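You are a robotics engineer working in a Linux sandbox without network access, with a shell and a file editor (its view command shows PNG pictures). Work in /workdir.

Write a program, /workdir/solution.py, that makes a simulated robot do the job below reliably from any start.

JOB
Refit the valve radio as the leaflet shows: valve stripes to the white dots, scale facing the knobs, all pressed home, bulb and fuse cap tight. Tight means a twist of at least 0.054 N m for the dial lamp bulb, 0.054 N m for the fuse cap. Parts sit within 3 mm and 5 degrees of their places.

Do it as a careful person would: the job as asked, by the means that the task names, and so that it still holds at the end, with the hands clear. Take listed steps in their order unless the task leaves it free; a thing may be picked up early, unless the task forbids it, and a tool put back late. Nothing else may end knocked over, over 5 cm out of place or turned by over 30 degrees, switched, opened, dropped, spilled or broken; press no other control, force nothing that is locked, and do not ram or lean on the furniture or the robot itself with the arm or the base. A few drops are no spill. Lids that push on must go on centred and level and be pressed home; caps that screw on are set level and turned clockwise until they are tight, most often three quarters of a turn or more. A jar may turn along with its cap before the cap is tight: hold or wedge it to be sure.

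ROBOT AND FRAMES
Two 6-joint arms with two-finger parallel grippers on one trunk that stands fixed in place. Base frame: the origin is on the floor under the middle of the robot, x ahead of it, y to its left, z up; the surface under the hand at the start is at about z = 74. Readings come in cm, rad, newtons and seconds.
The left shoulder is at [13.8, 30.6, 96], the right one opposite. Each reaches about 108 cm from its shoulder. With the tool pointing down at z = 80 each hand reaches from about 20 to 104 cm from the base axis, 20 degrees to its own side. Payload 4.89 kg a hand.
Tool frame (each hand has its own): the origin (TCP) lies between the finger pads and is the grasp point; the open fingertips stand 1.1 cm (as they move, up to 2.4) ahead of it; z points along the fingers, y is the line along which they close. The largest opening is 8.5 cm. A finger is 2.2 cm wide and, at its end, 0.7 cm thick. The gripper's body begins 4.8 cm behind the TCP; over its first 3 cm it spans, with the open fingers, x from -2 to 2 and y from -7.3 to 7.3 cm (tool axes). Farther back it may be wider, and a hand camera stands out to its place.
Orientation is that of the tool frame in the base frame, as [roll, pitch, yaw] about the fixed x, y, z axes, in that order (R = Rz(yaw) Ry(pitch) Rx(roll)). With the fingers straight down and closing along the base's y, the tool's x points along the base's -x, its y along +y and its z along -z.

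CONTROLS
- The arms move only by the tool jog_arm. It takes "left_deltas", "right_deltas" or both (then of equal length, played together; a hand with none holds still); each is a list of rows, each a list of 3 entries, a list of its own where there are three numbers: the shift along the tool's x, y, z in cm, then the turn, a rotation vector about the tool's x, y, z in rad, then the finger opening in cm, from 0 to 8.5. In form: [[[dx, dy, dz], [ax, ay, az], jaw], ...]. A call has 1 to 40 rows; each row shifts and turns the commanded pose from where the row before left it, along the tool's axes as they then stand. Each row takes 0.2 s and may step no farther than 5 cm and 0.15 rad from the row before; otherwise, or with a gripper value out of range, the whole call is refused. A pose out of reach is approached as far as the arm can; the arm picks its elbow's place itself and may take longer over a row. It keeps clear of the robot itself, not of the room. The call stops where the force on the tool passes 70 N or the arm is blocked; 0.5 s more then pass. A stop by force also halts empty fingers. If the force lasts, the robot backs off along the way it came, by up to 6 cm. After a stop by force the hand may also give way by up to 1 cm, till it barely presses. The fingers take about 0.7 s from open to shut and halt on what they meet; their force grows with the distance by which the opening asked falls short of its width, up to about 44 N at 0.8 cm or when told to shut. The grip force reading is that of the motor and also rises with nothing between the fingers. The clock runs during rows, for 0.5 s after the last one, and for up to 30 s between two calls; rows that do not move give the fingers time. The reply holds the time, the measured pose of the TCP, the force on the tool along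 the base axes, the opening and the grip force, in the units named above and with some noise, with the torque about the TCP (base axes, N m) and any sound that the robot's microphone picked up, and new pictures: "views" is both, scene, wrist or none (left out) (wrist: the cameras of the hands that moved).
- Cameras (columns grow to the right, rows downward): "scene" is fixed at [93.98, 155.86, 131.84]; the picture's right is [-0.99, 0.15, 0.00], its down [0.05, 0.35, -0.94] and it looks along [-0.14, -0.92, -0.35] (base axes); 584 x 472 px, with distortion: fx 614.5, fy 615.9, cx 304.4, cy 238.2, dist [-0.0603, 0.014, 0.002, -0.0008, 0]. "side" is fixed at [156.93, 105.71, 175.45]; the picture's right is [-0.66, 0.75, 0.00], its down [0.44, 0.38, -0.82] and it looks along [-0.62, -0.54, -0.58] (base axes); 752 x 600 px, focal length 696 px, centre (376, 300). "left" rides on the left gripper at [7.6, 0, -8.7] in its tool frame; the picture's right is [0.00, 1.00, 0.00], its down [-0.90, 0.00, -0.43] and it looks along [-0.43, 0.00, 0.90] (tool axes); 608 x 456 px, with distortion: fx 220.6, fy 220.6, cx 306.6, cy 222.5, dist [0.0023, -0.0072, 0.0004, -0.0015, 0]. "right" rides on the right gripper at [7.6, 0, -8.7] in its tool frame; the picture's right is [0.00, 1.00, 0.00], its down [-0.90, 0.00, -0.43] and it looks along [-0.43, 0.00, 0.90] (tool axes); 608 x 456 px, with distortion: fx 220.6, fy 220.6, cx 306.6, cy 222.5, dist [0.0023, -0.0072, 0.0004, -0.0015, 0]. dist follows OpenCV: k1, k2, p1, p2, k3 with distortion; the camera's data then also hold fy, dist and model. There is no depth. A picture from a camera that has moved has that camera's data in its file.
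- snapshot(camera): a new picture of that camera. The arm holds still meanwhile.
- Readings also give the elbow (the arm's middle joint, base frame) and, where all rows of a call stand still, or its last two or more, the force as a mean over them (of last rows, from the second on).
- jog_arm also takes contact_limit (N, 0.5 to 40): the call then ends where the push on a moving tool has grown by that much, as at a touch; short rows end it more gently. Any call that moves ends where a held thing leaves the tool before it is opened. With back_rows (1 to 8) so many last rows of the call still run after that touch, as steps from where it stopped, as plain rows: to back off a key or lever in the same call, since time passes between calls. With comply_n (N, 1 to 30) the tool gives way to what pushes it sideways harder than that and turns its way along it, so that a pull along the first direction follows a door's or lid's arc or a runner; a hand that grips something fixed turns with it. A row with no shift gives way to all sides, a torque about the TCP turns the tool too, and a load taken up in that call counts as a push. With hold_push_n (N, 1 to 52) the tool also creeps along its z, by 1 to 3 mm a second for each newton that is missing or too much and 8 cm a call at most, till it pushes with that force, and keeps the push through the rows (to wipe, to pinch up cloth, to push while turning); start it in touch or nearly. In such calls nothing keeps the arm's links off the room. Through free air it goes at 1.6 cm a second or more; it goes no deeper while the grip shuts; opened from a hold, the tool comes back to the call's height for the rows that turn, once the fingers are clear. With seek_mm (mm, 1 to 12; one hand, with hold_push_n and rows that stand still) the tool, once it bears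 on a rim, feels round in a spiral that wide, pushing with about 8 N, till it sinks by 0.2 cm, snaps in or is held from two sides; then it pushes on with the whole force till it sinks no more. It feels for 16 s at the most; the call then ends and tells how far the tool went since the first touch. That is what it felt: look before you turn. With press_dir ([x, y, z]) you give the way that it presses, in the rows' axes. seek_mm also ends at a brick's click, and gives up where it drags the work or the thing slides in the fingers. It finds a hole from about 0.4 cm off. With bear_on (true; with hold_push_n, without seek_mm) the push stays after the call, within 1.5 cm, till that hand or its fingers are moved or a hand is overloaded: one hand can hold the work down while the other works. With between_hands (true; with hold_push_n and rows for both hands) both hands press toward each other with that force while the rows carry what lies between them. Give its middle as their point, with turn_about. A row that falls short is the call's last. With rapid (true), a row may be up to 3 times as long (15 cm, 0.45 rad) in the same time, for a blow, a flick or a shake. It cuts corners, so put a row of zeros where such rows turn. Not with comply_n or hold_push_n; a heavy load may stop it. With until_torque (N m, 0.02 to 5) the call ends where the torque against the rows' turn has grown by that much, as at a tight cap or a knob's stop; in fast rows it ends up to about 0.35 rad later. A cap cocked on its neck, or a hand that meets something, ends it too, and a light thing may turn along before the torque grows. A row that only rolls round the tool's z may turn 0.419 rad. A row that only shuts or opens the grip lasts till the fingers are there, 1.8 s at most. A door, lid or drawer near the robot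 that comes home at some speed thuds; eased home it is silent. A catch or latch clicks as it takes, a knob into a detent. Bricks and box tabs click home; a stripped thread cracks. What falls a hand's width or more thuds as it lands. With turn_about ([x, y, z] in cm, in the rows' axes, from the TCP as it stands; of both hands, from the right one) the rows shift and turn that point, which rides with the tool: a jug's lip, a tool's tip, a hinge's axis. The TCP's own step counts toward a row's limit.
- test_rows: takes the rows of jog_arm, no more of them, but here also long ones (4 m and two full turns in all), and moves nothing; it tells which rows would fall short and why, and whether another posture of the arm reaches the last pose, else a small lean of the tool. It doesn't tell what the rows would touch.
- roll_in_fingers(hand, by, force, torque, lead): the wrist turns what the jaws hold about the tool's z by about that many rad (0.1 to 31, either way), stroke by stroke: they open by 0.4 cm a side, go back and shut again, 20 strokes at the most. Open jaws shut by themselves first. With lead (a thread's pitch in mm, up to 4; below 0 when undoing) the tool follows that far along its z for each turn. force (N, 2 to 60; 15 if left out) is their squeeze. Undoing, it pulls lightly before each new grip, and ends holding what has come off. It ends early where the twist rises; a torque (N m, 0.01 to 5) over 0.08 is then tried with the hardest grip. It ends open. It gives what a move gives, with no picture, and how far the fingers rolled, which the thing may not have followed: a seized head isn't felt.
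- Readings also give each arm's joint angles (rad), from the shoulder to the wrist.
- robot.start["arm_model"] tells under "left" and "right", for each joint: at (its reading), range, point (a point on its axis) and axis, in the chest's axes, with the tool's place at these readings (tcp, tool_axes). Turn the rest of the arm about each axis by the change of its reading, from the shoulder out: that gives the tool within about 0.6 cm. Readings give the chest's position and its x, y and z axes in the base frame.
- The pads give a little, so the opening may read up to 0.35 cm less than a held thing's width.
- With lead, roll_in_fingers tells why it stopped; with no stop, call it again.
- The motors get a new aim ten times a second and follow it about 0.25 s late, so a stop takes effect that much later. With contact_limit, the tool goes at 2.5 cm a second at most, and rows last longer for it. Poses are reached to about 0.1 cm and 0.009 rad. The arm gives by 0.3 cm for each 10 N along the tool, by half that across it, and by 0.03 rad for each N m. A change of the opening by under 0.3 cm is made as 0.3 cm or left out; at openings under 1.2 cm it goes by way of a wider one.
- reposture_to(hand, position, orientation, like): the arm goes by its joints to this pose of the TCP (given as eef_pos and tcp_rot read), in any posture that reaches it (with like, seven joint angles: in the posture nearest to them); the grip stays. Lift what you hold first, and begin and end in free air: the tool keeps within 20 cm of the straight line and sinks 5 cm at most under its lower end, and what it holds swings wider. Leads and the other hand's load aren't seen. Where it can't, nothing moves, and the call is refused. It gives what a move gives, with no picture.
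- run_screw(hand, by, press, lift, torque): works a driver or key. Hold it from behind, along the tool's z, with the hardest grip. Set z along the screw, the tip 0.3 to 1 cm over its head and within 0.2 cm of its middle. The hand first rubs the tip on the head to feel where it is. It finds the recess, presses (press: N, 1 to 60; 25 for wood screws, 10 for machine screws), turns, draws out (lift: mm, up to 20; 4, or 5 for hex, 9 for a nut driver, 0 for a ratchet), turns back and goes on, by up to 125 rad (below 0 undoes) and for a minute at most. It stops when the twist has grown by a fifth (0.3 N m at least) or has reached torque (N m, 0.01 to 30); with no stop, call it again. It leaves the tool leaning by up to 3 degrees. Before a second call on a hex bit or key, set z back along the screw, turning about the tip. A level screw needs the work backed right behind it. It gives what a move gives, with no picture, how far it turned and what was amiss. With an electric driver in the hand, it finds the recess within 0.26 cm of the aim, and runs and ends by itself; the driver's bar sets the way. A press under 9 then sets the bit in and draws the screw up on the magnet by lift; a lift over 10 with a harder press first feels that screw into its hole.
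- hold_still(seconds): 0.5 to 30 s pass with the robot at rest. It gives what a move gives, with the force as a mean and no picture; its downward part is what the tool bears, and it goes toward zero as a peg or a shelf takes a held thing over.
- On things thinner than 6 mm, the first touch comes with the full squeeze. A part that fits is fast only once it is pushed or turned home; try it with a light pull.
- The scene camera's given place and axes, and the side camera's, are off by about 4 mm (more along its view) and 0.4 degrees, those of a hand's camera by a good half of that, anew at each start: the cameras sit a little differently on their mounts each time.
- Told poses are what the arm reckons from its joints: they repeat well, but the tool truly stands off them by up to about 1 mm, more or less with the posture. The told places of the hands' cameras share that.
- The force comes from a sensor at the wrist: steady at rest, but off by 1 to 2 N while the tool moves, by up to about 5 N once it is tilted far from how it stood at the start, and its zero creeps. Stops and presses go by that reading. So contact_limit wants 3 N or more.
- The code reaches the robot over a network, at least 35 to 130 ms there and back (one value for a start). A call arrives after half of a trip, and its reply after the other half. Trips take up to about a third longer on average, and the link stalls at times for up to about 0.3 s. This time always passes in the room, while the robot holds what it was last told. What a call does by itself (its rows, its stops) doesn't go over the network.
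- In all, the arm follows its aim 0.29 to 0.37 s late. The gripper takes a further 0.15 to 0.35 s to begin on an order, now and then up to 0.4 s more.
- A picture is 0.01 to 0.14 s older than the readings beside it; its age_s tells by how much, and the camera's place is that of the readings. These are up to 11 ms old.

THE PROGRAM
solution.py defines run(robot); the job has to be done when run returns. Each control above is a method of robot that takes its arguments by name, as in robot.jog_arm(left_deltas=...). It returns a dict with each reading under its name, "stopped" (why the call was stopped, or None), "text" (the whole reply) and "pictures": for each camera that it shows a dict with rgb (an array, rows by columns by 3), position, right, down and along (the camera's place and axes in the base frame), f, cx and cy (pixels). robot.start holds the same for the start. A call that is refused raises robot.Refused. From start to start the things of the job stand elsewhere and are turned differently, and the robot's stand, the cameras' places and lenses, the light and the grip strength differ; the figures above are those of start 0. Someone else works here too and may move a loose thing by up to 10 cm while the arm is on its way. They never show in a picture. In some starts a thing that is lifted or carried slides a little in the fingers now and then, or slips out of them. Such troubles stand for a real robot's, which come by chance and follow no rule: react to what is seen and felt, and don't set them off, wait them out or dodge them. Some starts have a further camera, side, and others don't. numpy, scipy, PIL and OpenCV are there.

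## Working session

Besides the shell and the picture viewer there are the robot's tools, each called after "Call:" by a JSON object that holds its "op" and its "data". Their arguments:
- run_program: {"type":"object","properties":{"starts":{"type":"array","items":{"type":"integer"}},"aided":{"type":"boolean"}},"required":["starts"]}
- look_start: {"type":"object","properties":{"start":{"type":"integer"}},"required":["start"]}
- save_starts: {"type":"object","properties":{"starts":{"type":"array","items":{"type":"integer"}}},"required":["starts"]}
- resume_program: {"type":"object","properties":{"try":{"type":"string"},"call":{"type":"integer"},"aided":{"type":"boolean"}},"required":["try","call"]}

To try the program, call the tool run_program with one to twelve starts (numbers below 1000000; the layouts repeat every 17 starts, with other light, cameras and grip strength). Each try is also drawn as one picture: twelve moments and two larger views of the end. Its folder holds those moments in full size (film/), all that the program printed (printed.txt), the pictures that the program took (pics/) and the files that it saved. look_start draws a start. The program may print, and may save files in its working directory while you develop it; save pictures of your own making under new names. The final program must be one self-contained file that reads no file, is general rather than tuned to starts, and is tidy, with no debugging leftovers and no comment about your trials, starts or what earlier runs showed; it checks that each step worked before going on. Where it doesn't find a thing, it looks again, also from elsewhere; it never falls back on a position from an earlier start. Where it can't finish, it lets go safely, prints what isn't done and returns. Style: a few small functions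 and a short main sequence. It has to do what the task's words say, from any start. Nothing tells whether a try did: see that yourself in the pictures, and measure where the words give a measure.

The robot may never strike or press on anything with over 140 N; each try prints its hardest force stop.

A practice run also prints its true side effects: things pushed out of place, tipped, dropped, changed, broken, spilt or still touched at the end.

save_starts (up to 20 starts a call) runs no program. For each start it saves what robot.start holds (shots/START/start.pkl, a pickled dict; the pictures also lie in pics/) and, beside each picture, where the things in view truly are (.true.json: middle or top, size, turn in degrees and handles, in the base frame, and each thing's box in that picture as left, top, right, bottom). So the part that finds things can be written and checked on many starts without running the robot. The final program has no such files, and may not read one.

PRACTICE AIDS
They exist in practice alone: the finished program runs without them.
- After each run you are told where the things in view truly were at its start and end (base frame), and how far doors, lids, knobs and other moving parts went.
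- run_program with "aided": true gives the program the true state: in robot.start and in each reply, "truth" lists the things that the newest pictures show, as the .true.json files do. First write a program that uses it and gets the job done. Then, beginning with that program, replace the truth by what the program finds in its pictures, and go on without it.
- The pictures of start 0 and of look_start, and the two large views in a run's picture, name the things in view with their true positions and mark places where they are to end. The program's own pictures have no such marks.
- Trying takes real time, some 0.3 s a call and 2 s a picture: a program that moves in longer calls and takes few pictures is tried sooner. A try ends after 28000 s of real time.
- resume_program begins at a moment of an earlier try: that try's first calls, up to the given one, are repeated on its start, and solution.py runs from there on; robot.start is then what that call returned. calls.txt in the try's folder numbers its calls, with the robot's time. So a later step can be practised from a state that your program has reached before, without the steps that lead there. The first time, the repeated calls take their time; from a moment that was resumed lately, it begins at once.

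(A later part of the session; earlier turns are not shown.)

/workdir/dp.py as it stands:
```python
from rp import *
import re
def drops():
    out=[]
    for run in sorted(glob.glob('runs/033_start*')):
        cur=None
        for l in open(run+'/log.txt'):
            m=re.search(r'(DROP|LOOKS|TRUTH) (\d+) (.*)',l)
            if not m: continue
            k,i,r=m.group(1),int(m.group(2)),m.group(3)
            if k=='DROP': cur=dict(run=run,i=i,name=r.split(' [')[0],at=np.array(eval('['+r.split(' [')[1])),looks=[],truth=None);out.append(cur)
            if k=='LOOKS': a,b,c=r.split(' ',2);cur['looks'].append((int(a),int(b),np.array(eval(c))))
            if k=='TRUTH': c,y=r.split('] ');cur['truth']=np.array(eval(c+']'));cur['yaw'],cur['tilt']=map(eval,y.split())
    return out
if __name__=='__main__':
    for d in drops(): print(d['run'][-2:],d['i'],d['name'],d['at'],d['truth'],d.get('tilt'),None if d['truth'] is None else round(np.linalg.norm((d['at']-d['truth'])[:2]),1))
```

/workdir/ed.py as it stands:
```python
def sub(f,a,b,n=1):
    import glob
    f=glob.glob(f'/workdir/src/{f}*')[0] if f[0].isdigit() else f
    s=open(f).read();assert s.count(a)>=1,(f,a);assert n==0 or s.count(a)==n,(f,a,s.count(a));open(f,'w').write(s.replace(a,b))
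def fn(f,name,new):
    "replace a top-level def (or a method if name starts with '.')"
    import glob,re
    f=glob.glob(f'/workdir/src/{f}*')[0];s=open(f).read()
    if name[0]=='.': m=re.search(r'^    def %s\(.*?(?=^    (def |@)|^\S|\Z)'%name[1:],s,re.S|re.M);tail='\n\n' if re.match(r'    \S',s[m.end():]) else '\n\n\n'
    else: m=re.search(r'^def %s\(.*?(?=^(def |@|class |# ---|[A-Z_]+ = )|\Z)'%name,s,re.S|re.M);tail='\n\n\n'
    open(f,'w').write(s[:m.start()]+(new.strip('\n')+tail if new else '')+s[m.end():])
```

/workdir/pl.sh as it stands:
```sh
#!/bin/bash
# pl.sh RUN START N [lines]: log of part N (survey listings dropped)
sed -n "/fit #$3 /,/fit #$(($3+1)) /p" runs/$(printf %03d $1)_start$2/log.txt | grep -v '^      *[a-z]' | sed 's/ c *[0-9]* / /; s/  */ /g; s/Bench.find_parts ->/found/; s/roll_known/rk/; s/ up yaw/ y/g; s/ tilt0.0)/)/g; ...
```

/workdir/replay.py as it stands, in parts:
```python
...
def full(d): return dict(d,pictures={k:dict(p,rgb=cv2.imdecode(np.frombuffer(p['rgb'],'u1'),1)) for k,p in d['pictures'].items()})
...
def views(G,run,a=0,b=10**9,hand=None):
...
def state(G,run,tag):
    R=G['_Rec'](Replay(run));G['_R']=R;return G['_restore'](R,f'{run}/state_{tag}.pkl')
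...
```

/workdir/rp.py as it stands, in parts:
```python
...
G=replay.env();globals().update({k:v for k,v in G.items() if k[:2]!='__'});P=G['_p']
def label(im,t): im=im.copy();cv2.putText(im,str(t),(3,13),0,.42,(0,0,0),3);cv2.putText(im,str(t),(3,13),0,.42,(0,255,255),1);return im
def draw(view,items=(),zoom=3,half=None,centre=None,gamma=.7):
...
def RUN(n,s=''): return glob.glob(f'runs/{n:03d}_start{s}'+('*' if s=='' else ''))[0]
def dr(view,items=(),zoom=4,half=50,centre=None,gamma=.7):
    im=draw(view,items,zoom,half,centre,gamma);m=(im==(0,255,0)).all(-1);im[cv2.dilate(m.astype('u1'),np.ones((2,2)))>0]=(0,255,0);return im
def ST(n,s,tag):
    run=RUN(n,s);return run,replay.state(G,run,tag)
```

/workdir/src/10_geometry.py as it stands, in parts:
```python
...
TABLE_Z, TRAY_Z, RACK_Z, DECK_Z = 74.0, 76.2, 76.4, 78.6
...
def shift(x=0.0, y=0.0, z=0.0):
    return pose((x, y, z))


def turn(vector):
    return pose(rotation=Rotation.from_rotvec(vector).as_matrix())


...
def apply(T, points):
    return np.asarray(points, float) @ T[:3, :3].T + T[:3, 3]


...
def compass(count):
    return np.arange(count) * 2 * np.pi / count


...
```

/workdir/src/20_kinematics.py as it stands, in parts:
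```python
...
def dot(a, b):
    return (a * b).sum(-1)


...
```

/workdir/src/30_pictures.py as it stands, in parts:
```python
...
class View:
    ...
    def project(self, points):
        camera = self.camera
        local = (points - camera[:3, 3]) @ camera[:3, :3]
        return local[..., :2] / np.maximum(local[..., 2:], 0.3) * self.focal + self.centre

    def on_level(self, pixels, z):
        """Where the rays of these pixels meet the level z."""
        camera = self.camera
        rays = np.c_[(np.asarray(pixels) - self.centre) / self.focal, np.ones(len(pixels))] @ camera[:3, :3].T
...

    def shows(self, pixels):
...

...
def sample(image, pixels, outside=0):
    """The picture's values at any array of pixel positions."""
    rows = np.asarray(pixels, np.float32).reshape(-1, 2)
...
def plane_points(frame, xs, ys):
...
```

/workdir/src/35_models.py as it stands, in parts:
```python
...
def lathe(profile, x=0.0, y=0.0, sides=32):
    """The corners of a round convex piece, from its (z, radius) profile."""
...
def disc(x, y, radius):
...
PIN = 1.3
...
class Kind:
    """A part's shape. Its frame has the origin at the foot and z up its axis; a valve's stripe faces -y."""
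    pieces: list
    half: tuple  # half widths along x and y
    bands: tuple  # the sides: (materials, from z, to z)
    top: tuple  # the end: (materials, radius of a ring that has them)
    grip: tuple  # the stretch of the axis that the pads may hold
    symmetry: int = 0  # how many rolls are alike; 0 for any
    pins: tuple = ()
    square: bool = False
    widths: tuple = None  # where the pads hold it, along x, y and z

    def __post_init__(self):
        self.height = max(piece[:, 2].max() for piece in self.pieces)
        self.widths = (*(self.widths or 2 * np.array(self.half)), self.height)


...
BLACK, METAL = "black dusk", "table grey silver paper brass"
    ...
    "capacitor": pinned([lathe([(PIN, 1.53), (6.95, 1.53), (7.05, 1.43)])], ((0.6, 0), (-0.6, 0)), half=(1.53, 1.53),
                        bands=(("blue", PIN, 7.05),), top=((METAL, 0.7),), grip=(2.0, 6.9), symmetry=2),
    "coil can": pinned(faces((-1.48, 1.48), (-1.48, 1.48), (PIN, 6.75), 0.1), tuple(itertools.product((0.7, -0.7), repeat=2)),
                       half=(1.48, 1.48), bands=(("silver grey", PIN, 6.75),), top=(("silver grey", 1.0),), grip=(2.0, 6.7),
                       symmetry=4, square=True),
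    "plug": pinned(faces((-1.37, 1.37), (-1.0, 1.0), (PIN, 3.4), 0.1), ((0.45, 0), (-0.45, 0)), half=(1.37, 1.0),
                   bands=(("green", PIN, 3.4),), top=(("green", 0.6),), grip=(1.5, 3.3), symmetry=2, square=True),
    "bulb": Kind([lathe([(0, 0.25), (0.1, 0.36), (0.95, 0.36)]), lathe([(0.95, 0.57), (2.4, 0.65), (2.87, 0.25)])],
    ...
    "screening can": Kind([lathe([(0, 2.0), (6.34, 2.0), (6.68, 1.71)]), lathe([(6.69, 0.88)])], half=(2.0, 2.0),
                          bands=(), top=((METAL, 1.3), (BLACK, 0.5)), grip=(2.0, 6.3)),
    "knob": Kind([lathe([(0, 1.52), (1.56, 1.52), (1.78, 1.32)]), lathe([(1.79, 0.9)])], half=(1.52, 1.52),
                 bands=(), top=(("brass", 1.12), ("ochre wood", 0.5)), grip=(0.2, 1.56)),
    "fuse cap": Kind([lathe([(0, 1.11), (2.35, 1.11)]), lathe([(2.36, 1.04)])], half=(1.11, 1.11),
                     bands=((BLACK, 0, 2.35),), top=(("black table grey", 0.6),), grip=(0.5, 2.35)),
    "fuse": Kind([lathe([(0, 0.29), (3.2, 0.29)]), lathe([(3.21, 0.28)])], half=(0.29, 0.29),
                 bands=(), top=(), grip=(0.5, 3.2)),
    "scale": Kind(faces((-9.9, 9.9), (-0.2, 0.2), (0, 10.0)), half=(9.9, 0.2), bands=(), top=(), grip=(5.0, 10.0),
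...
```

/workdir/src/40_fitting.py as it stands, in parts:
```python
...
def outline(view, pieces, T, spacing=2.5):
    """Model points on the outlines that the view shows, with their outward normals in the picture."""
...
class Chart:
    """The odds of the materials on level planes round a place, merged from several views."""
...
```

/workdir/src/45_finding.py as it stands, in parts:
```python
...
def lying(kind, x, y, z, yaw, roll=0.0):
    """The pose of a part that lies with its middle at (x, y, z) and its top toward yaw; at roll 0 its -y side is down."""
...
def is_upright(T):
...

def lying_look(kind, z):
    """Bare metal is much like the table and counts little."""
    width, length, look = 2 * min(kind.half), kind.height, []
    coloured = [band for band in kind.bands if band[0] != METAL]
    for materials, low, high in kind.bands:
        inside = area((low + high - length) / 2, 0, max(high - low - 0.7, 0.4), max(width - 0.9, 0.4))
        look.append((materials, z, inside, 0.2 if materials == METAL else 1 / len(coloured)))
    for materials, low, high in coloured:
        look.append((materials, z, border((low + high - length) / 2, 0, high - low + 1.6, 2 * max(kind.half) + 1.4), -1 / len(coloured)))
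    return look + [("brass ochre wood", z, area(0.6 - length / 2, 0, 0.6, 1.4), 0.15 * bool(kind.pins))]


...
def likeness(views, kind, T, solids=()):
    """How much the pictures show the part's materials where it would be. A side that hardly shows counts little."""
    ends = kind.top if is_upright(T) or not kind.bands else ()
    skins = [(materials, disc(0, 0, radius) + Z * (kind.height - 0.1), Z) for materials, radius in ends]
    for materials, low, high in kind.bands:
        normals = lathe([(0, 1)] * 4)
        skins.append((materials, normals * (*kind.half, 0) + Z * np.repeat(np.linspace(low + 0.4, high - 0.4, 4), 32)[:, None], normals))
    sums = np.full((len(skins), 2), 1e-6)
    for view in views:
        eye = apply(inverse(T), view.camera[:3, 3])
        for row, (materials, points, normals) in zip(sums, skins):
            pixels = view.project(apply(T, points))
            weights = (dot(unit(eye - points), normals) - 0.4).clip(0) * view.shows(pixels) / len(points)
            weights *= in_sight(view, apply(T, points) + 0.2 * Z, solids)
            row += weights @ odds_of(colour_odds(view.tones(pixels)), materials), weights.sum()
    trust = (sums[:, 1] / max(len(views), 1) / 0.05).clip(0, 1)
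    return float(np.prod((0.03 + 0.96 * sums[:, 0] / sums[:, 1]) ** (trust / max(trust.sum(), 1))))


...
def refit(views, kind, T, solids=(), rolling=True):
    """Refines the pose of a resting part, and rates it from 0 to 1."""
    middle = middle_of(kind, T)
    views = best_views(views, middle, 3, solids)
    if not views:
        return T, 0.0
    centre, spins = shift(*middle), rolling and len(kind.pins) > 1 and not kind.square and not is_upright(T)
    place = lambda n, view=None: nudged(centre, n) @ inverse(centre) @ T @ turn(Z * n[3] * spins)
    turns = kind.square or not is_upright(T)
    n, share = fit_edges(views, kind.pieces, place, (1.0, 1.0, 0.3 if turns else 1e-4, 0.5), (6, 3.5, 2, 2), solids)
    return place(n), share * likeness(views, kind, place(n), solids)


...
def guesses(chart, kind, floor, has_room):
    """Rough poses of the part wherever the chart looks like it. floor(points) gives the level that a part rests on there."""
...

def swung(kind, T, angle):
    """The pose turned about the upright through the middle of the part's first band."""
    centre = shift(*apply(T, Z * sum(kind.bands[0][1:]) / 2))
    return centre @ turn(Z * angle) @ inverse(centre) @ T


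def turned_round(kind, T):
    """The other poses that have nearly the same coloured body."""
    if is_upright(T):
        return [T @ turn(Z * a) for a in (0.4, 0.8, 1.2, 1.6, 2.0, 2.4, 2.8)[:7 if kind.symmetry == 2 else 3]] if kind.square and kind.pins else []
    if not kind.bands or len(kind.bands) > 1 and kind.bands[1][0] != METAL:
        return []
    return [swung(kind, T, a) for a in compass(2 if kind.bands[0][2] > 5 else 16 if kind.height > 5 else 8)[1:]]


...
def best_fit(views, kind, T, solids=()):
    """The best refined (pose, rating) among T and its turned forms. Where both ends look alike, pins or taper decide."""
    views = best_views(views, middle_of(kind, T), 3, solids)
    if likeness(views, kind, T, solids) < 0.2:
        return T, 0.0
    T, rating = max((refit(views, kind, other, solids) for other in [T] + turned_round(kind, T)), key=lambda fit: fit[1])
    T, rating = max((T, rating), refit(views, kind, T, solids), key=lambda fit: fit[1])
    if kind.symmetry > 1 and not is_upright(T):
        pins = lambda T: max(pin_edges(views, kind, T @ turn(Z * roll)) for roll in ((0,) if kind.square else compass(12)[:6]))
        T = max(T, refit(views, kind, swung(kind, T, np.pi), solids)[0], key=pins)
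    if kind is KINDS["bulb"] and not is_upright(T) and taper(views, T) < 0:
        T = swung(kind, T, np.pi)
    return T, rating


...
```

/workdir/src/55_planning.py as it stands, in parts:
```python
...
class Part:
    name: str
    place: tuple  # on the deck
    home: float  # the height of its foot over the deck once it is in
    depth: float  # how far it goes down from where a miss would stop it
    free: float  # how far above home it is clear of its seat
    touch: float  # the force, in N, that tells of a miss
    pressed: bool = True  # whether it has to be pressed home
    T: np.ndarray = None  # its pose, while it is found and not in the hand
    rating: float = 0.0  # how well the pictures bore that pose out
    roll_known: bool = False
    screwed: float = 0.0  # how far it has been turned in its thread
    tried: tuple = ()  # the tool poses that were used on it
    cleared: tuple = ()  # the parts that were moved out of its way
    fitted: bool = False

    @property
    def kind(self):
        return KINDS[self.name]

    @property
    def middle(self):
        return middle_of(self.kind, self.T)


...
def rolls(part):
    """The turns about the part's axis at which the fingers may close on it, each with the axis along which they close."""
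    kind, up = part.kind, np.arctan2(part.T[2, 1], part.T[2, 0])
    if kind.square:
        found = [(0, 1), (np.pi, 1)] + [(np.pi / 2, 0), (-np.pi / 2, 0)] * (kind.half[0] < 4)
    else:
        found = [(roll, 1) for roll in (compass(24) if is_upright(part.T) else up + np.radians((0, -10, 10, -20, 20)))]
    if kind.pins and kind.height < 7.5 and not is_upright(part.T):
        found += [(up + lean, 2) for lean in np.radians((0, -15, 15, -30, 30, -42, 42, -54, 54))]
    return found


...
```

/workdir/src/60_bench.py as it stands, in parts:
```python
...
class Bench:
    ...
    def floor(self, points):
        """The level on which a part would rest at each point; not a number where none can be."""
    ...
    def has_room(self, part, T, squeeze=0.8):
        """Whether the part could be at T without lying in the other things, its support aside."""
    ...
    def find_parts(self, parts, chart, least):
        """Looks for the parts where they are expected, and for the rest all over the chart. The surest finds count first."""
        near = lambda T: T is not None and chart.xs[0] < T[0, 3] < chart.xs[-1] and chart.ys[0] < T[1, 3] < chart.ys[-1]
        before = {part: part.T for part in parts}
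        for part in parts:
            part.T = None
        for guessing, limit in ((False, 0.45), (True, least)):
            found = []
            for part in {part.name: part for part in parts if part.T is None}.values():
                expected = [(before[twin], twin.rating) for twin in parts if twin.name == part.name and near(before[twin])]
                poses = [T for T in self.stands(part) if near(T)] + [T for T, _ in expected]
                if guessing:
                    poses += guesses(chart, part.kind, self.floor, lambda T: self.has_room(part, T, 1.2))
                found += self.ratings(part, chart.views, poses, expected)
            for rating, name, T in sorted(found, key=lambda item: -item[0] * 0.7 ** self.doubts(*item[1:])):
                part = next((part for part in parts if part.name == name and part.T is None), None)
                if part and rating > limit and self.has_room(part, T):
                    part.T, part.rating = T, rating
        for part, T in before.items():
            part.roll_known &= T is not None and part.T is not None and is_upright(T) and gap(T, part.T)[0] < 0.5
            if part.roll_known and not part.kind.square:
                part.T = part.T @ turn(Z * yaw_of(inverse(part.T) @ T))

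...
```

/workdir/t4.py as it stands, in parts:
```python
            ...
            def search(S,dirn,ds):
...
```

View /workdir/v/a.png

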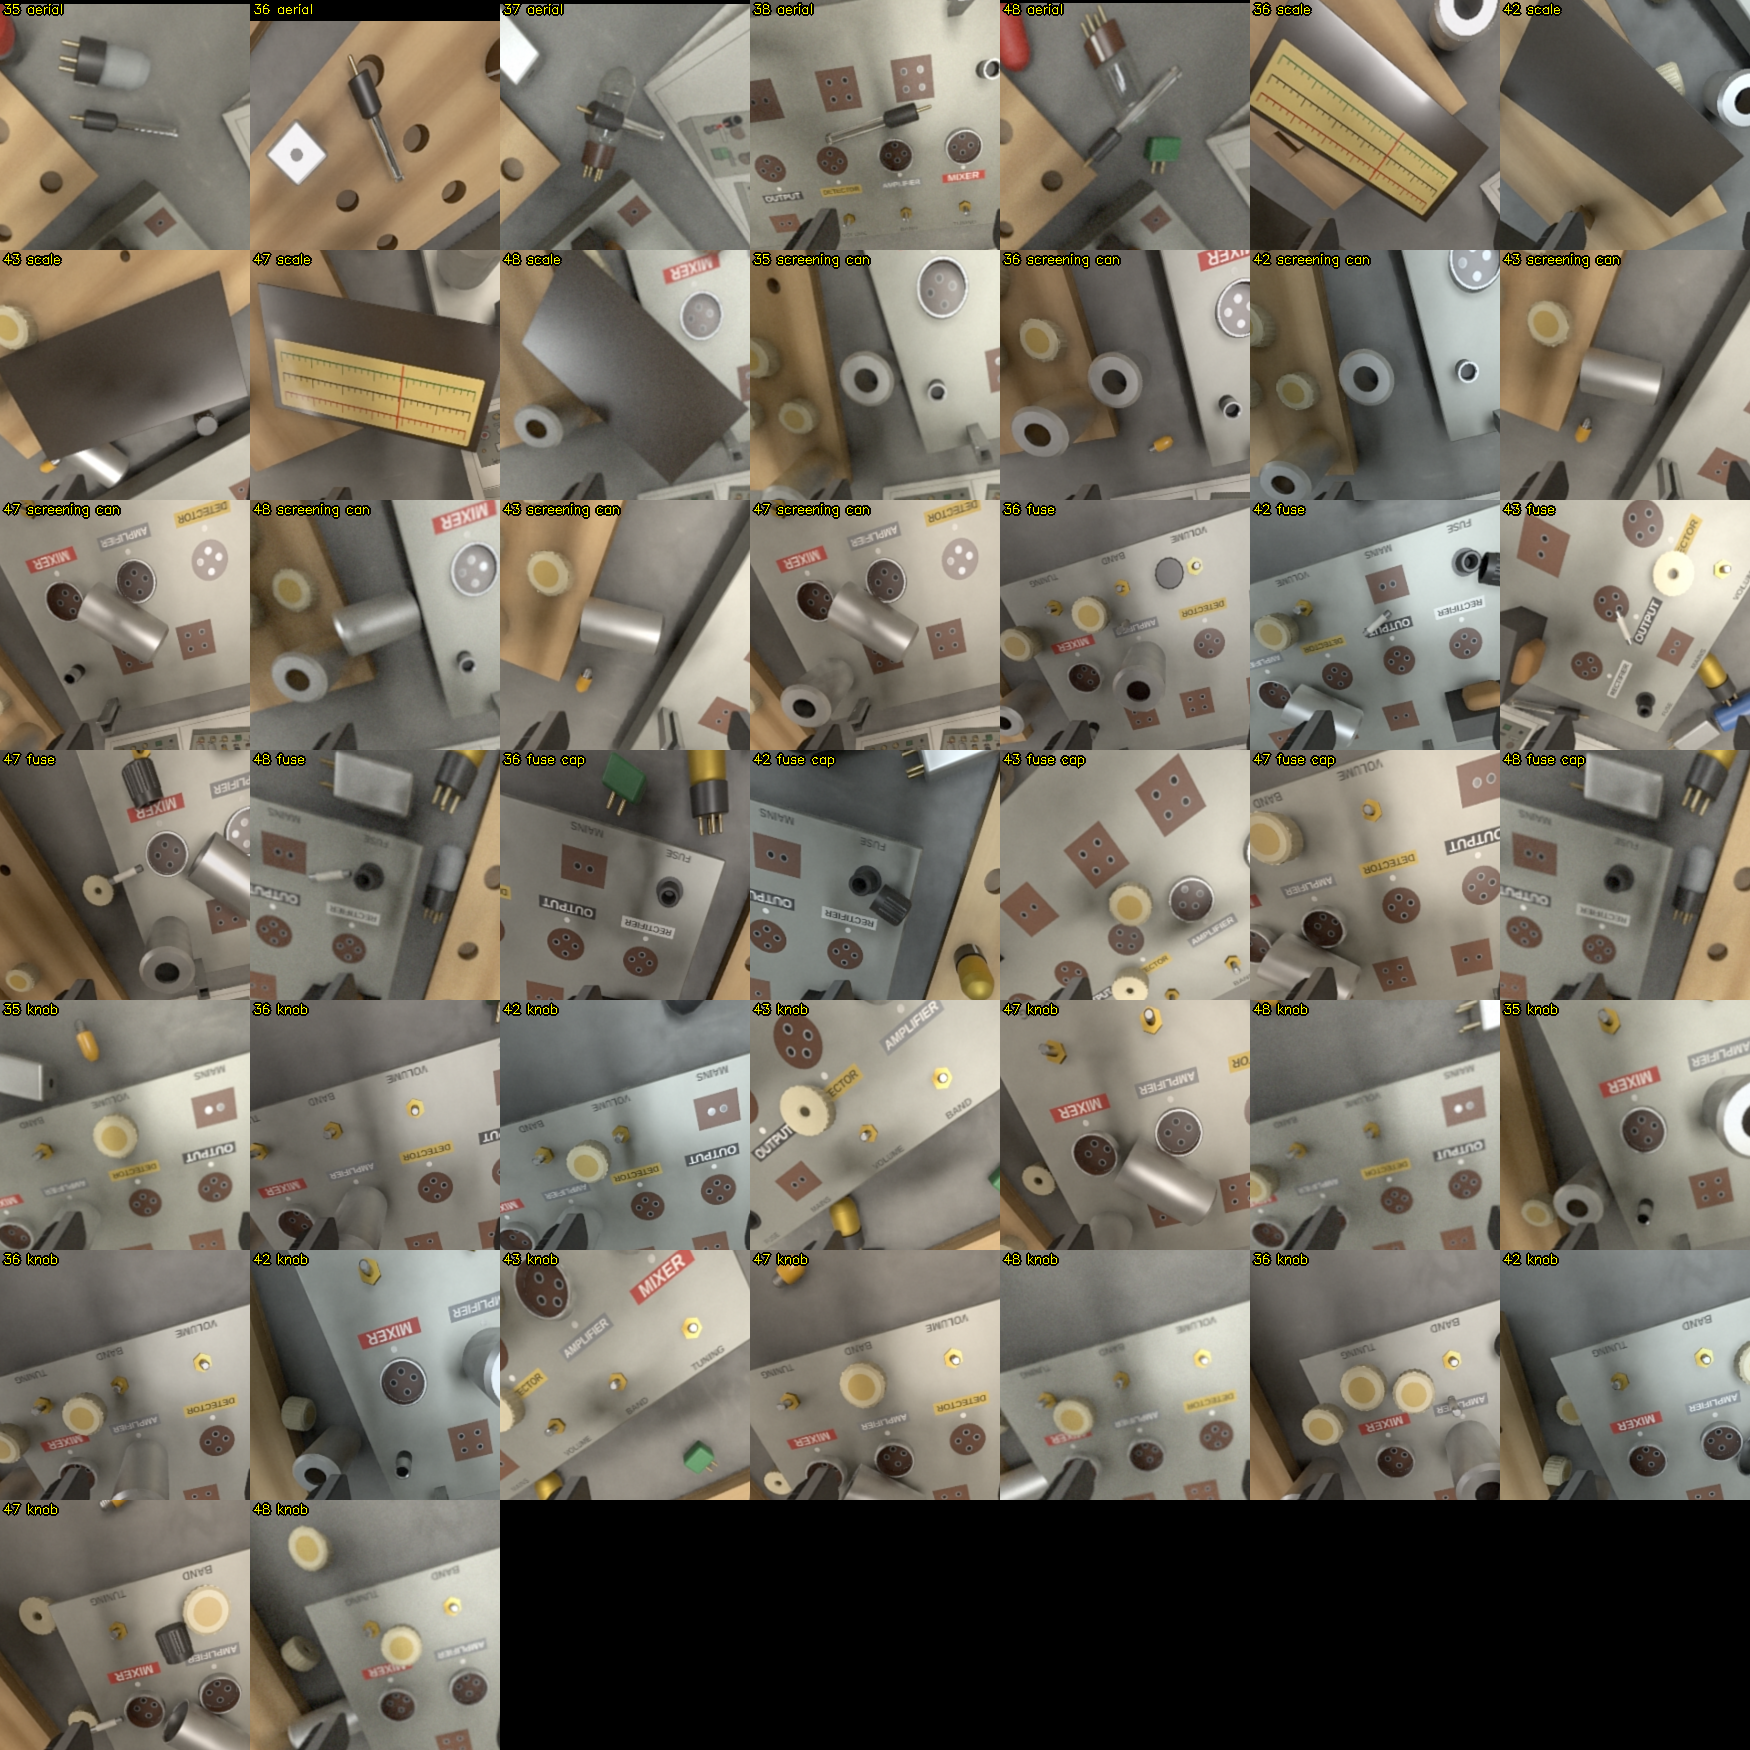

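```bash
cd /workdir; cat > t.py <<'EOF'
from dp import *
D=[d for d in drops() if d['looks']]
sel=[('47',15,None),('42',15,None),('43',16,None),('47',11,None),('43',11,None),('42',13,None),('47',13,None),('48',13,None),('42',17,None),('48',17,None),('35',0,None)]
ims=[]
for s,i,_ in sel:
    d=[d for d in D if d['run'][-2:]==s and d['i']==i][0]
    a,b,m=d['looks'][0 if i in(15,16) else -1]
    if (s,i)==('47',15): d=[d for d in D if d['run'][-2:]==s and d['i']==18][0];a,b,m=d['looks'][0];m=m+[5,-1.5,3]
    if (s,i)==('42',15): m=m+[2,-1,3]
    if (s,i)==('43',16): m=m+[-3,-2,3]
    V=replay.views(G,d['run'],a+1,b)
    for v in V.values(): ims.append(label(draw(v,(),2.5,50,m),f"{s} {d['name']}"))
V=replay.views(G,RUN(32,73),1293,1310);run,b=ST(32,73,'i1311')
while len(ims)%6: ims.append(ims[0]*0)
cv2.imwrite('v/a.png',np.vstack([np.hstack(ims[k:k+6]) for k in range(0,len(ims),6)]))
EOF
python t.py 2>&1 | tail -5; W=200 ./pl.sh 32 73 15 20
```

```text
1293 2444s fit #15 fuse cap
1297 2450s found fuse cap (44.31 -16.32 76.20 y179) r1.00 
1297 2450s inspect -> (44.31 -16.32 76.20 y179) rk True 
1297 2450s next_move -> 1547 options; tilt0 z2.9 x0.0 w2.22 sl0.7 c-0.2 goal(85.77 -28.46 80.50 y-179) seat=True
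1299 2456s close_in -> True (44.46 -16.26 76.20 y179) 
1308 2470s pick -> True open 2.12
1309 2473s heard: thud
1309 2473s !! travel the arm was stopped on its way (stopped in row 9 (right hand): the held thing left the tool; the commanded pose is now the measured one)
1315 2482s found fuse cap None r1.00 
1315 2482s survey 
1343 2518s found fuse cap (67.05 -23.84 75.11 ax84 el0) r0.33 
1343 2518s survey -> ({'deck': '(71.86 -36.79 78.60 y-180)', 'rack': '(101.61 -30.93 76.40 y179)', 'tray': '(40.80 -27.24 76.20 y179)', 'leaflet': '(72.10 -54.40 74.00 y-180)', 'spare': '(123.66 -30.4
1347 2532s found fuse cap None r0.33 
1347 2532s survey 
1375 2574s found fuse cap (11.65 -60.32 75.11 ax2 el0) r0.35 
1375 2574s survey -> ({'deck': '(71.86 -36.79 78.60 y-180)', 'rack': '(101.61 -30.93 76.40 y179)', 'tray': '(40.80 -27.24 76.20 y179)', 'leaflet': '(72.10 -54.40 74.00 y-180)', 'spare': '(123.66 -30.4
1381 2594s found fuse cap None r0.35 
1381 2594s survey 
1383 2600s !! survey the camera can't get there
1385 2602s survey 
```

View /workdir/v/a.png

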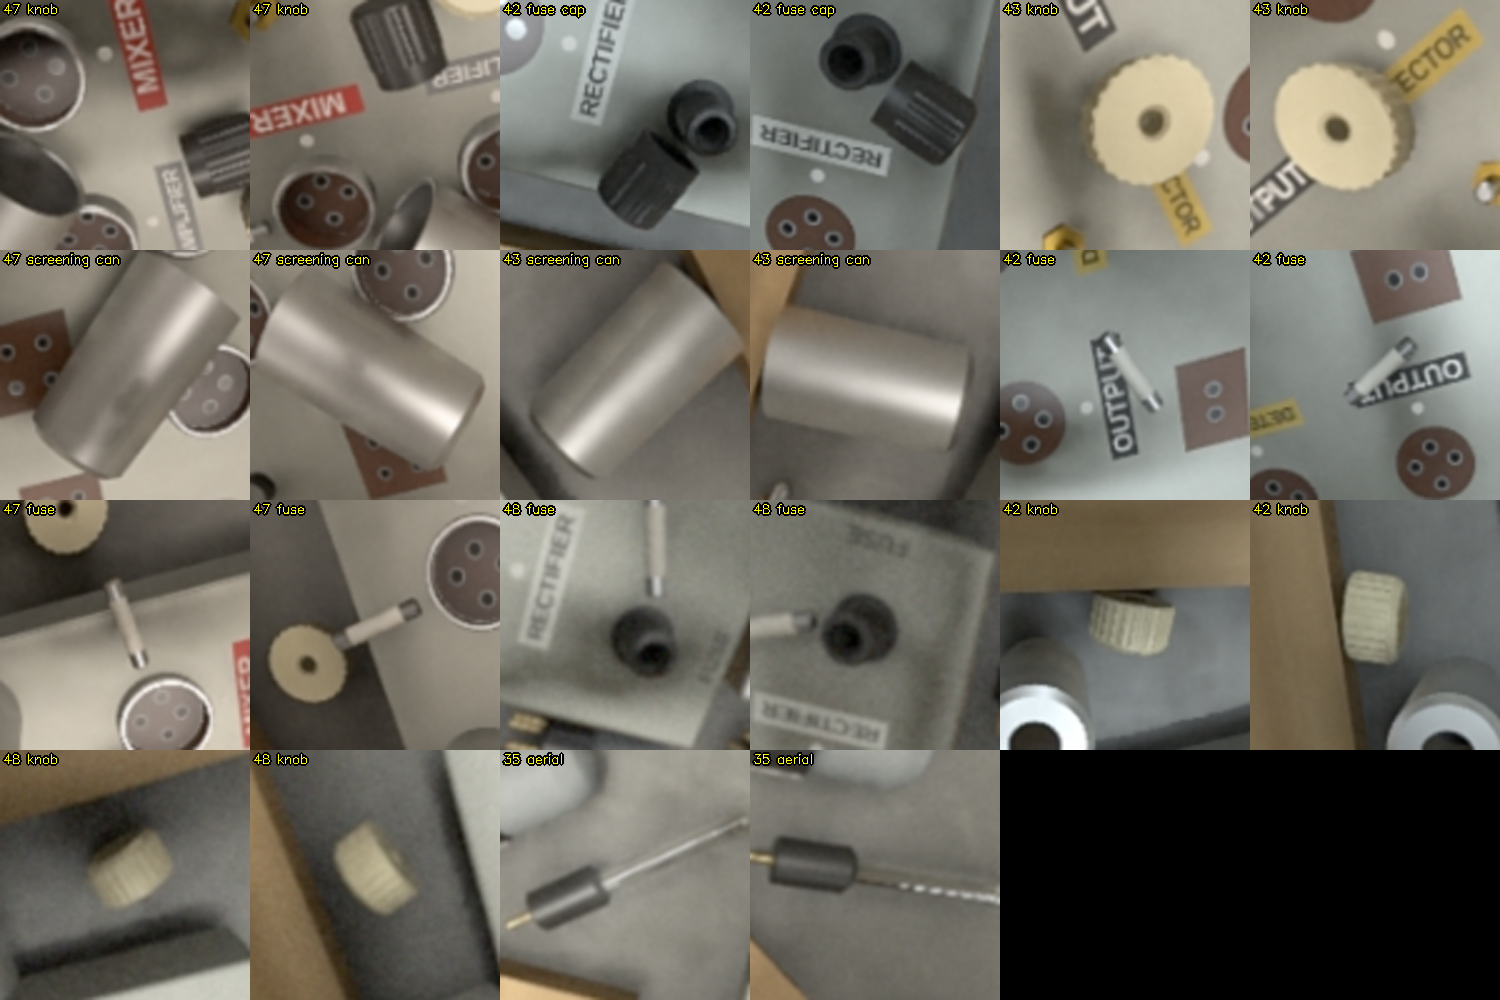

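```bash
cd /workdir; cat > e.py <<'EOF'
from ed import *
sub('35','''    widths: tuple = None  # where the pads hold it, along x, y and z
''','''    widths: tuple = None  # where the pads hold it, along x, y and z
    foot: tuple = ()  # like top, for a part that can stand on its head
    skin: str = ""  # the materials by which a part without bands is known when it lies
''')
sub('35','''top=((METAL, 0.7),), grip=(2.0, 6.9), symmetry=2),''','''top=((METAL, 0.7),), grip=(2.0, 6.9), symmetry=2,
                        foot=(("blue black", 1.2),)),''')
sub('35','''                       symmetry=4, square=True),''','''                       symmetry=4, square=True, foot=(("silver grey", 1.3),)),''')
sub('35','''grip=(1.5, 3.3), symmetry=2, square=True),''','''grip=(1.5, 3.3), symmetry=2, square=True,
                   foot=(("green", 0.85),)),''')
sub('35','''grip=(2.0, 6.3)),''','''grip=(2.0, 6.3),
                          foot=((BLACK + " table", 1.2),), skin=METAL),''')
sub('35','''lathe([(1.79, 0.9)])], half=(1.52, 1.52),
                 bands=(), top=(("brass", 1.12), ("ochre wood", 0.5)), grip=(0.2, 1.56)),''','''lathe([(1.79, 0.9)]), lathe([(-0.01, 0.32)])], half=(1.52, 1.52),
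                 bands=(), top=(("brass", 1.12), ("ochre wood", 0.5)), grip=(0.2, 1.56), foot=(("brass", 1.12), ("brass", 0.65)), skin="brass"),''')
sub('35','''lathe([(2.36, 1.04)])], half=(1.11, 1.11),
                     bands=((BLACK, 0, 2.35),), top=(("black table grey", 0.6),), grip=(0.5, 2.35)),''','''lathe([(2.36, 1.04)]), lathe([(-0.01, 0.85)])], half=(1.11, 1.11),
                     bands=((BLACK, 0, 2.35),), top=(("black table grey", 0.6),), grip=(0.5, 2.35), foot=((BLACK, 0.6),)),''')
sub('35','''bands=(), top=(), grip=(0.5, 3.2)),''','''bands=(), top=(), grip=(0.5, 3.2), skin="paper silver brass"),''')
sub('45','''def lying_look(''','''def is_on_end(T):
    return bool(abs(T[2, 2]) > 0.9)


def upended(kind, T):
    """The pose with the part's ends swapped."""
    return T @ shift(z=kind.height) @ turn(X * np.pi)


def lying_look(''')
sub('45','''    ends = kind.top if is_upright(T) or not kind.bands else ()
    skins = [(materials, disc(0, 0, radius) + Z * (kind.height - 0.1), Z) for materials, radius in ends]
    for materials, low, high in kind.bands:
''','''    skins = [(materials, disc(0, 0, radius) + Z * (kind.height - 0.1), Z) for materials, radius in kind.top if is_upright(T)]
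    skins += [(materials, disc(0, 0, radius) + Z * PIN * bool(kind.pins), -Z) for materials, radius in kind.foot if T[2, 2] < -0.9]
    for materials, low, high in [(kind.skin, 0.2, kind.height - 0.2)] if kind.skin and not is_on_end(T) else kind.bands:
''')
sub('45','''not kind.square and not is_upright(T)
    place''','''not kind.square and not is_on_end(T)
    place''')
sub('45','turns = kind.square or not is_upright(T)','turns = kind.square or not is_on_end(T)')
sub('45','''def swung(''','''def resting(kind, yaws):
    """The poses in which the part may come to rest on the level z = 0, with its middle over the origin."""
    sides = {kind.half[0]: np.pi / 2, kind.half[1]: 0.0}.items()
    ends = [turn(Z * yaw) for yaw in (yaws[:len(yaws) // 2] if kind.square else [0]) if kind.foot]
    return [lying(kind, 0, 0, half, yaw, roll) for half, roll in sides for yaw in yaws], ends + [upended(kind, T) for T in ends]


def edge_field(view):
    """The picture's edges as vectors of twice their normal's angle, at most of length one."""
    smooth = cv2.GaussianBlur(np.sqrt(view.rgb / view.hand.grey + 0.05).astype(np.float32), (0, 0), 0.8)
    x, y = (cv2.Sobel(smooth, -1, *order) / 8 for order in ((1, 0), (0, 1)))
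    field = np.dstack([dot(x, x) - dot(y, y), 2 * dot(x, y)]) / (dot(x, x) + dot(y, y) + 0.02 ** 2)[..., None]
    return cv2.GaussianBlur(field * (view.hidden == 0)[..., None], (0, 0), 0.8)


def outline_guesses(chart, kind, floor, has_room):
    """Rough poses of a fallen part wherever its outline lies on the pictures' edges."""
    grid = plane_points(np.eye(4), chart.xs, chart.ys).reshape(-1, 3)
    grid[:, 2] = floor(grid)
    grid, found = grid[np.isfinite(grid[:, 2])], []
    fields = [edge_field(view) for view in chart.views]
    for poses in resting(kind, compass(24)):
        scores, weights = np.zeros((len(poses), len(grid))), np.full(len(grid), 1.0)
        for view, field in zip(chart.views, fields):
            middle = view.on_level([view.centre * (1, 0.7)], TRAY_Z)[0]
            near = (np.linalg.norm(grid - middle, axis=1) < 20) & view.shows(view.project(grid))
            weights += near
            for score, T in zip(scores, poses):
                points, normals = outline(view, kind.pieces, shift(*middle) @ T, 2 * np.sqrt(kind.height))
                pixels = view.project((grid[near, None] + apply(T, points)).astype(np.float32))
                doubled = np.c_[normals[:, 0] ** 2 - normals[:, 1] ** 2, 2 * normals.prod(1)]
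                score[near] += dot(sample(field, pixels), doubled).sum(1) / max(len(points), 8)
        if poses:
            found += itertools.islice(filter(has_room, peaks(grid, scores / weights, poses)), 8)
    return found


def peaks(grid, scores, poses):
    """The best of the poses at the best points of the grid, which lie well apart."""
    best = scores.max(0)
    for _ in range(60):
        k = best.argmax()
        yield shift(*grid[k]) @ poses[scores[:, k].argmax()]
        best[np.linalg.norm(grid - grid[k], axis=1) < 1.2] = -1


def swung(''')
sub('45','''    if is_upright(T):
        return [T @ turn(Z * a)''','''    if is_on_end(T):
        return [T @ turn(Z * a)''')
sub('45','if kind.symmetry > 1 and not is_upright(T):','if kind.symmetry > 1 and not is_on_end(T):')
sub('55','''    fitted: bool = False
''','''    fallen: bool = False  # whether it may rest in any pose
    fitted: bool = False
''')
sub('55','compass(24) if is_upright(part.T) else','compass(24) if is_on_end(part.T) else')
sub('55','kind.height < 7.5 and not is_upright(part.T)','kind.height < 7.5 and not is_on_end(part.T)')
sub('60','''                if guessing:
                    poses += guesses(chart, part.kind, self.floor, lambda T: self.has_room(part, T, 1.2))
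''','''                for search in (guesses, outline_guesses)[:1 + part.fallen] if guessing else ():
                    poses += search(chart, part.kind, self.floor, lambda T: self.has_room(part, T, 1.2))
                if part.fallen and part.kind.foot:
                    poses += [upended(part.kind, T) for T in poses]
''')
EOF
python e.py; cat > t5.py <<'EOF'
from dp import *
D=[d for d in drops() if d['looks']]
want=[int(a) for a in sys.argv[1:]]
ims=[]
for d in sorted(D,key=lambda d:d['i']):
    if d['i'] not in want: continue
    a,b_,m=d['looks'][0]
    try: b=replay.state(G,d['run'],'d%d'%d['i'])
    except Exception: continue
    G['_log']=lambda *a:0
    V=list(replay.views(G,d['run'],a+1,b_,b.hand).values());p=b.parts[d['i']]
    for q in b.parts:
        if q.T is None: q.fitted=False
    p.fallen=True;p.T=lying(p.kind,*m[:2],TABLE_Z+min(p.kind.half),0);t=time.time()
    b.find_parts([p],Chart(V,m,16,.25),.3)
    e=None if p.T is None or d['truth'] is None else (p.middle-d['truth']).round(1)
    print(d['run'][-2:],d['i'],p.name,P(p.T),round(p.rating,2),e,d.get('tilt'),round(time.time()-t))
    c=p.middle if p.T is not None else d['truth'] if d['truth'] is not None and d['i']<16 else m
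    ims.append(label(dr(V[1],[(p.kind.pieces,p.T)] if p.T is not None else [],2,55 if p.T is not None else 55,c),f"{d['run'][-2:]} {d['i']} {p.rating*(p.T is not None):.2f} {'' if p.T is None else round(p.T[2,2])}"))
while len(ims)%8: ims.append(ims[0]*0)
cv2.imwrite('v/a%d.png'%want[0],np.vstack([np.hstack(ims[k:k+8]) for k in range(0,len(ims),8)]))
EOF
export OMP_NUM_THREADS=1; (python t5.py 0 11 13 > v/o1.txt 2>&1 &  python t5.py 15 16 17 18 > v/o2.txt 2>&1; wait); tail -30 v/o1.txt v/o2.txt 2>/dev/null || cat v/o1.txt v/o2.txt
```

```text
34 0 aerial (106.28 47.41 75.10 up yaw-135 tilt0.0) 0.81 [-0.  -0.1  0. ] 0 0
35 0 aerial None 1.0 None 92 7
36 0 aerial (98.52 57.54 77.15 ax-151 el0) 0.4 [ 0.2 -0.5 -0. ] 92 7
37 0 aerial (85.60 44.57 79.35 ax-89 el0) 0.32 [-15.4   2.4   2.3] 121 5
38 0 aerial (80.09 37.84 79.35 ax-133 el0) 0.45 [ 0.  -0.  -0.1] 92 6
42 0 aerial (92.92 35.02 74.75 ax47 el0) 0.56 [-0.  0. -0.] 92 6
43 0 aerial (75.01 -54.44 74.75 ax-162 el0) 0.54 [ 0.1 -0.1 -0. ] 92 5
45 0 aerial None 1.0 None 92 5
46 0 aerial (90.38 31.90 79.35 ax-150 el0) 0.54 [ 0.1  0.  -0.1] 92 6
47 0 aerial (99.98 36.51 74.75 ax-117 el0) 0.57 [ 0.1 -0.1 -0. ] 92 6
48 0 aerial None 1.0 None 82 5
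49 0 aerial (102.96 36.06 74.75 ax-110 el0) 0.44 [-0.   0.1 -0. ] 92 6
35 11 screening can (61.41 12.39 74.00 up yaw-0 tilt0.0) 0.59 [0.  0.1 0. ] 0 5
36 11 screening can (57.74 11.65 74.00 up yaw0 tilt0.0) 0.55 [-0.1  0.1  0. ] 0 5
42 11 screening can (60.44 10.14 74.00 up yaw0 tilt0.0) 0.58 [0. 0. 0.] 0 5
43 11 screening can (50.17 -36.92 76.00 ax17 el0) 0.62 [-0. -0.  0.] 90 5
47 11 screening can (65.61 21.32 80.60 ax-2 el0) 0.64 [ 0.2 -0.1  0. ] 90 5
48 11 screening can (56.47 10.64 76.00 ax48 el0) 0.37 [ 0.4  0.3 -1.2] 66 4
36 13 fuse (78.19 39.93 78.89 ax46 el0) 0.43 [14.7 13.9 -1.3] 0 1
42 13 fuse None 1.0 None 90 1
43 13 fuse None 1.0 None 90 1
47 13 fuse None 1.0 None 89 1
48 13 fuse None 1.0 None 90 1
36 15 fuse cap (65.84 32.66 78.60 up yaw0 tilt0.0) 0.72 None None 6
42 15 fuse cap (78.88 44.31 79.71 ax23 el0) 0.68 None None 7
43 15 fuse cap (56.29 -25.25 74.00 up yaw-0 tilt0.0) 0.55 None None 6
47 15 fuse cap (60.58 22.53 79.71 ax141 el-0) 0.63 None None 6
48 15 fuse cap (70.60 36.40 78.60 up yaw-0 tilt0.0) 0.65 None None 6
35 16 knob None 0.81 None 0 3
36 16 knob (56.75 20.58 78.60 up yaw-0 tilt0.0) 0.74 [5.7 9.8 2.4] 0 3
42 16 knob (66.37 31.33 78.60 up yaw0 tilt0.0) 0.68 [11.3 26.   2.4] 0 3
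43 16 knob (74.88 -34.68 80.39 ax-90 el-90) 0.68 [28.4 -0.1  2.4] 0 3
47 16 knob (58.92 13.22 75.79 ax-90 el-90) 0.8 [ 0.1  8.8 -2.2] 0 3
48 16 knob (60.96 25.33 78.60 up yaw-0 tilt0.0) 0.66 [ 9.7 13.5  2.4] 0 3
35 17 knob (57.84 7.64 76.20 up yaw-0 tilt0.0) 0.63 [ 0.  0. -0.] 0 3
36 17 knob (56.70 20.57 78.60 up yaw0 tilt0.0) 0.73 [-4.9 -5.8 -0. ] 0 4
42 17 knob (66.37 31.31 78.60 up yaw0 tilt0.0) 0.69 [10.2 19.5  4. ] 90 3
43 17 knob (68.65 -30.40 78.60 up yaw0 tilt0.0) 0.68 [-0.1 -0.1 -0. ] 0 4
47 17 knob None 0.94 None 0 3
48 17 knob (53.29 19.19 75.52 ax-111 el-0) 0.73 [-0.1 -0.1  0. ] 90 3
36 18 knob (56.73 20.61 78.60 up yaw0 tilt0.0) 0.72 [-4.9 -5.8 -0. ] 0 4
42 18 knob (55.37 11.54 75.52 ax22 el-0) 0.73 [ 1.  -7.4  0.6] 0 4
47 18 knob (51.64 21.73 75.79 ax-90 el-90) 0.81 [-11.3  -8.   -5.1] 0 3
48 18 knob (50.89 27.45 74.00 up yaw-0 tilt0.0) 0.7 [-0.1 -0.  -0. ] 0 4
```

```bash
cd /workdir; python -c "
import cv2,numpy as np
cv2.imwrite('v/a.png',np.vstack([cv2.imread('v/a0.png'),cv2.imread('v/a15.png')]))"
```

```text
(no output)
```

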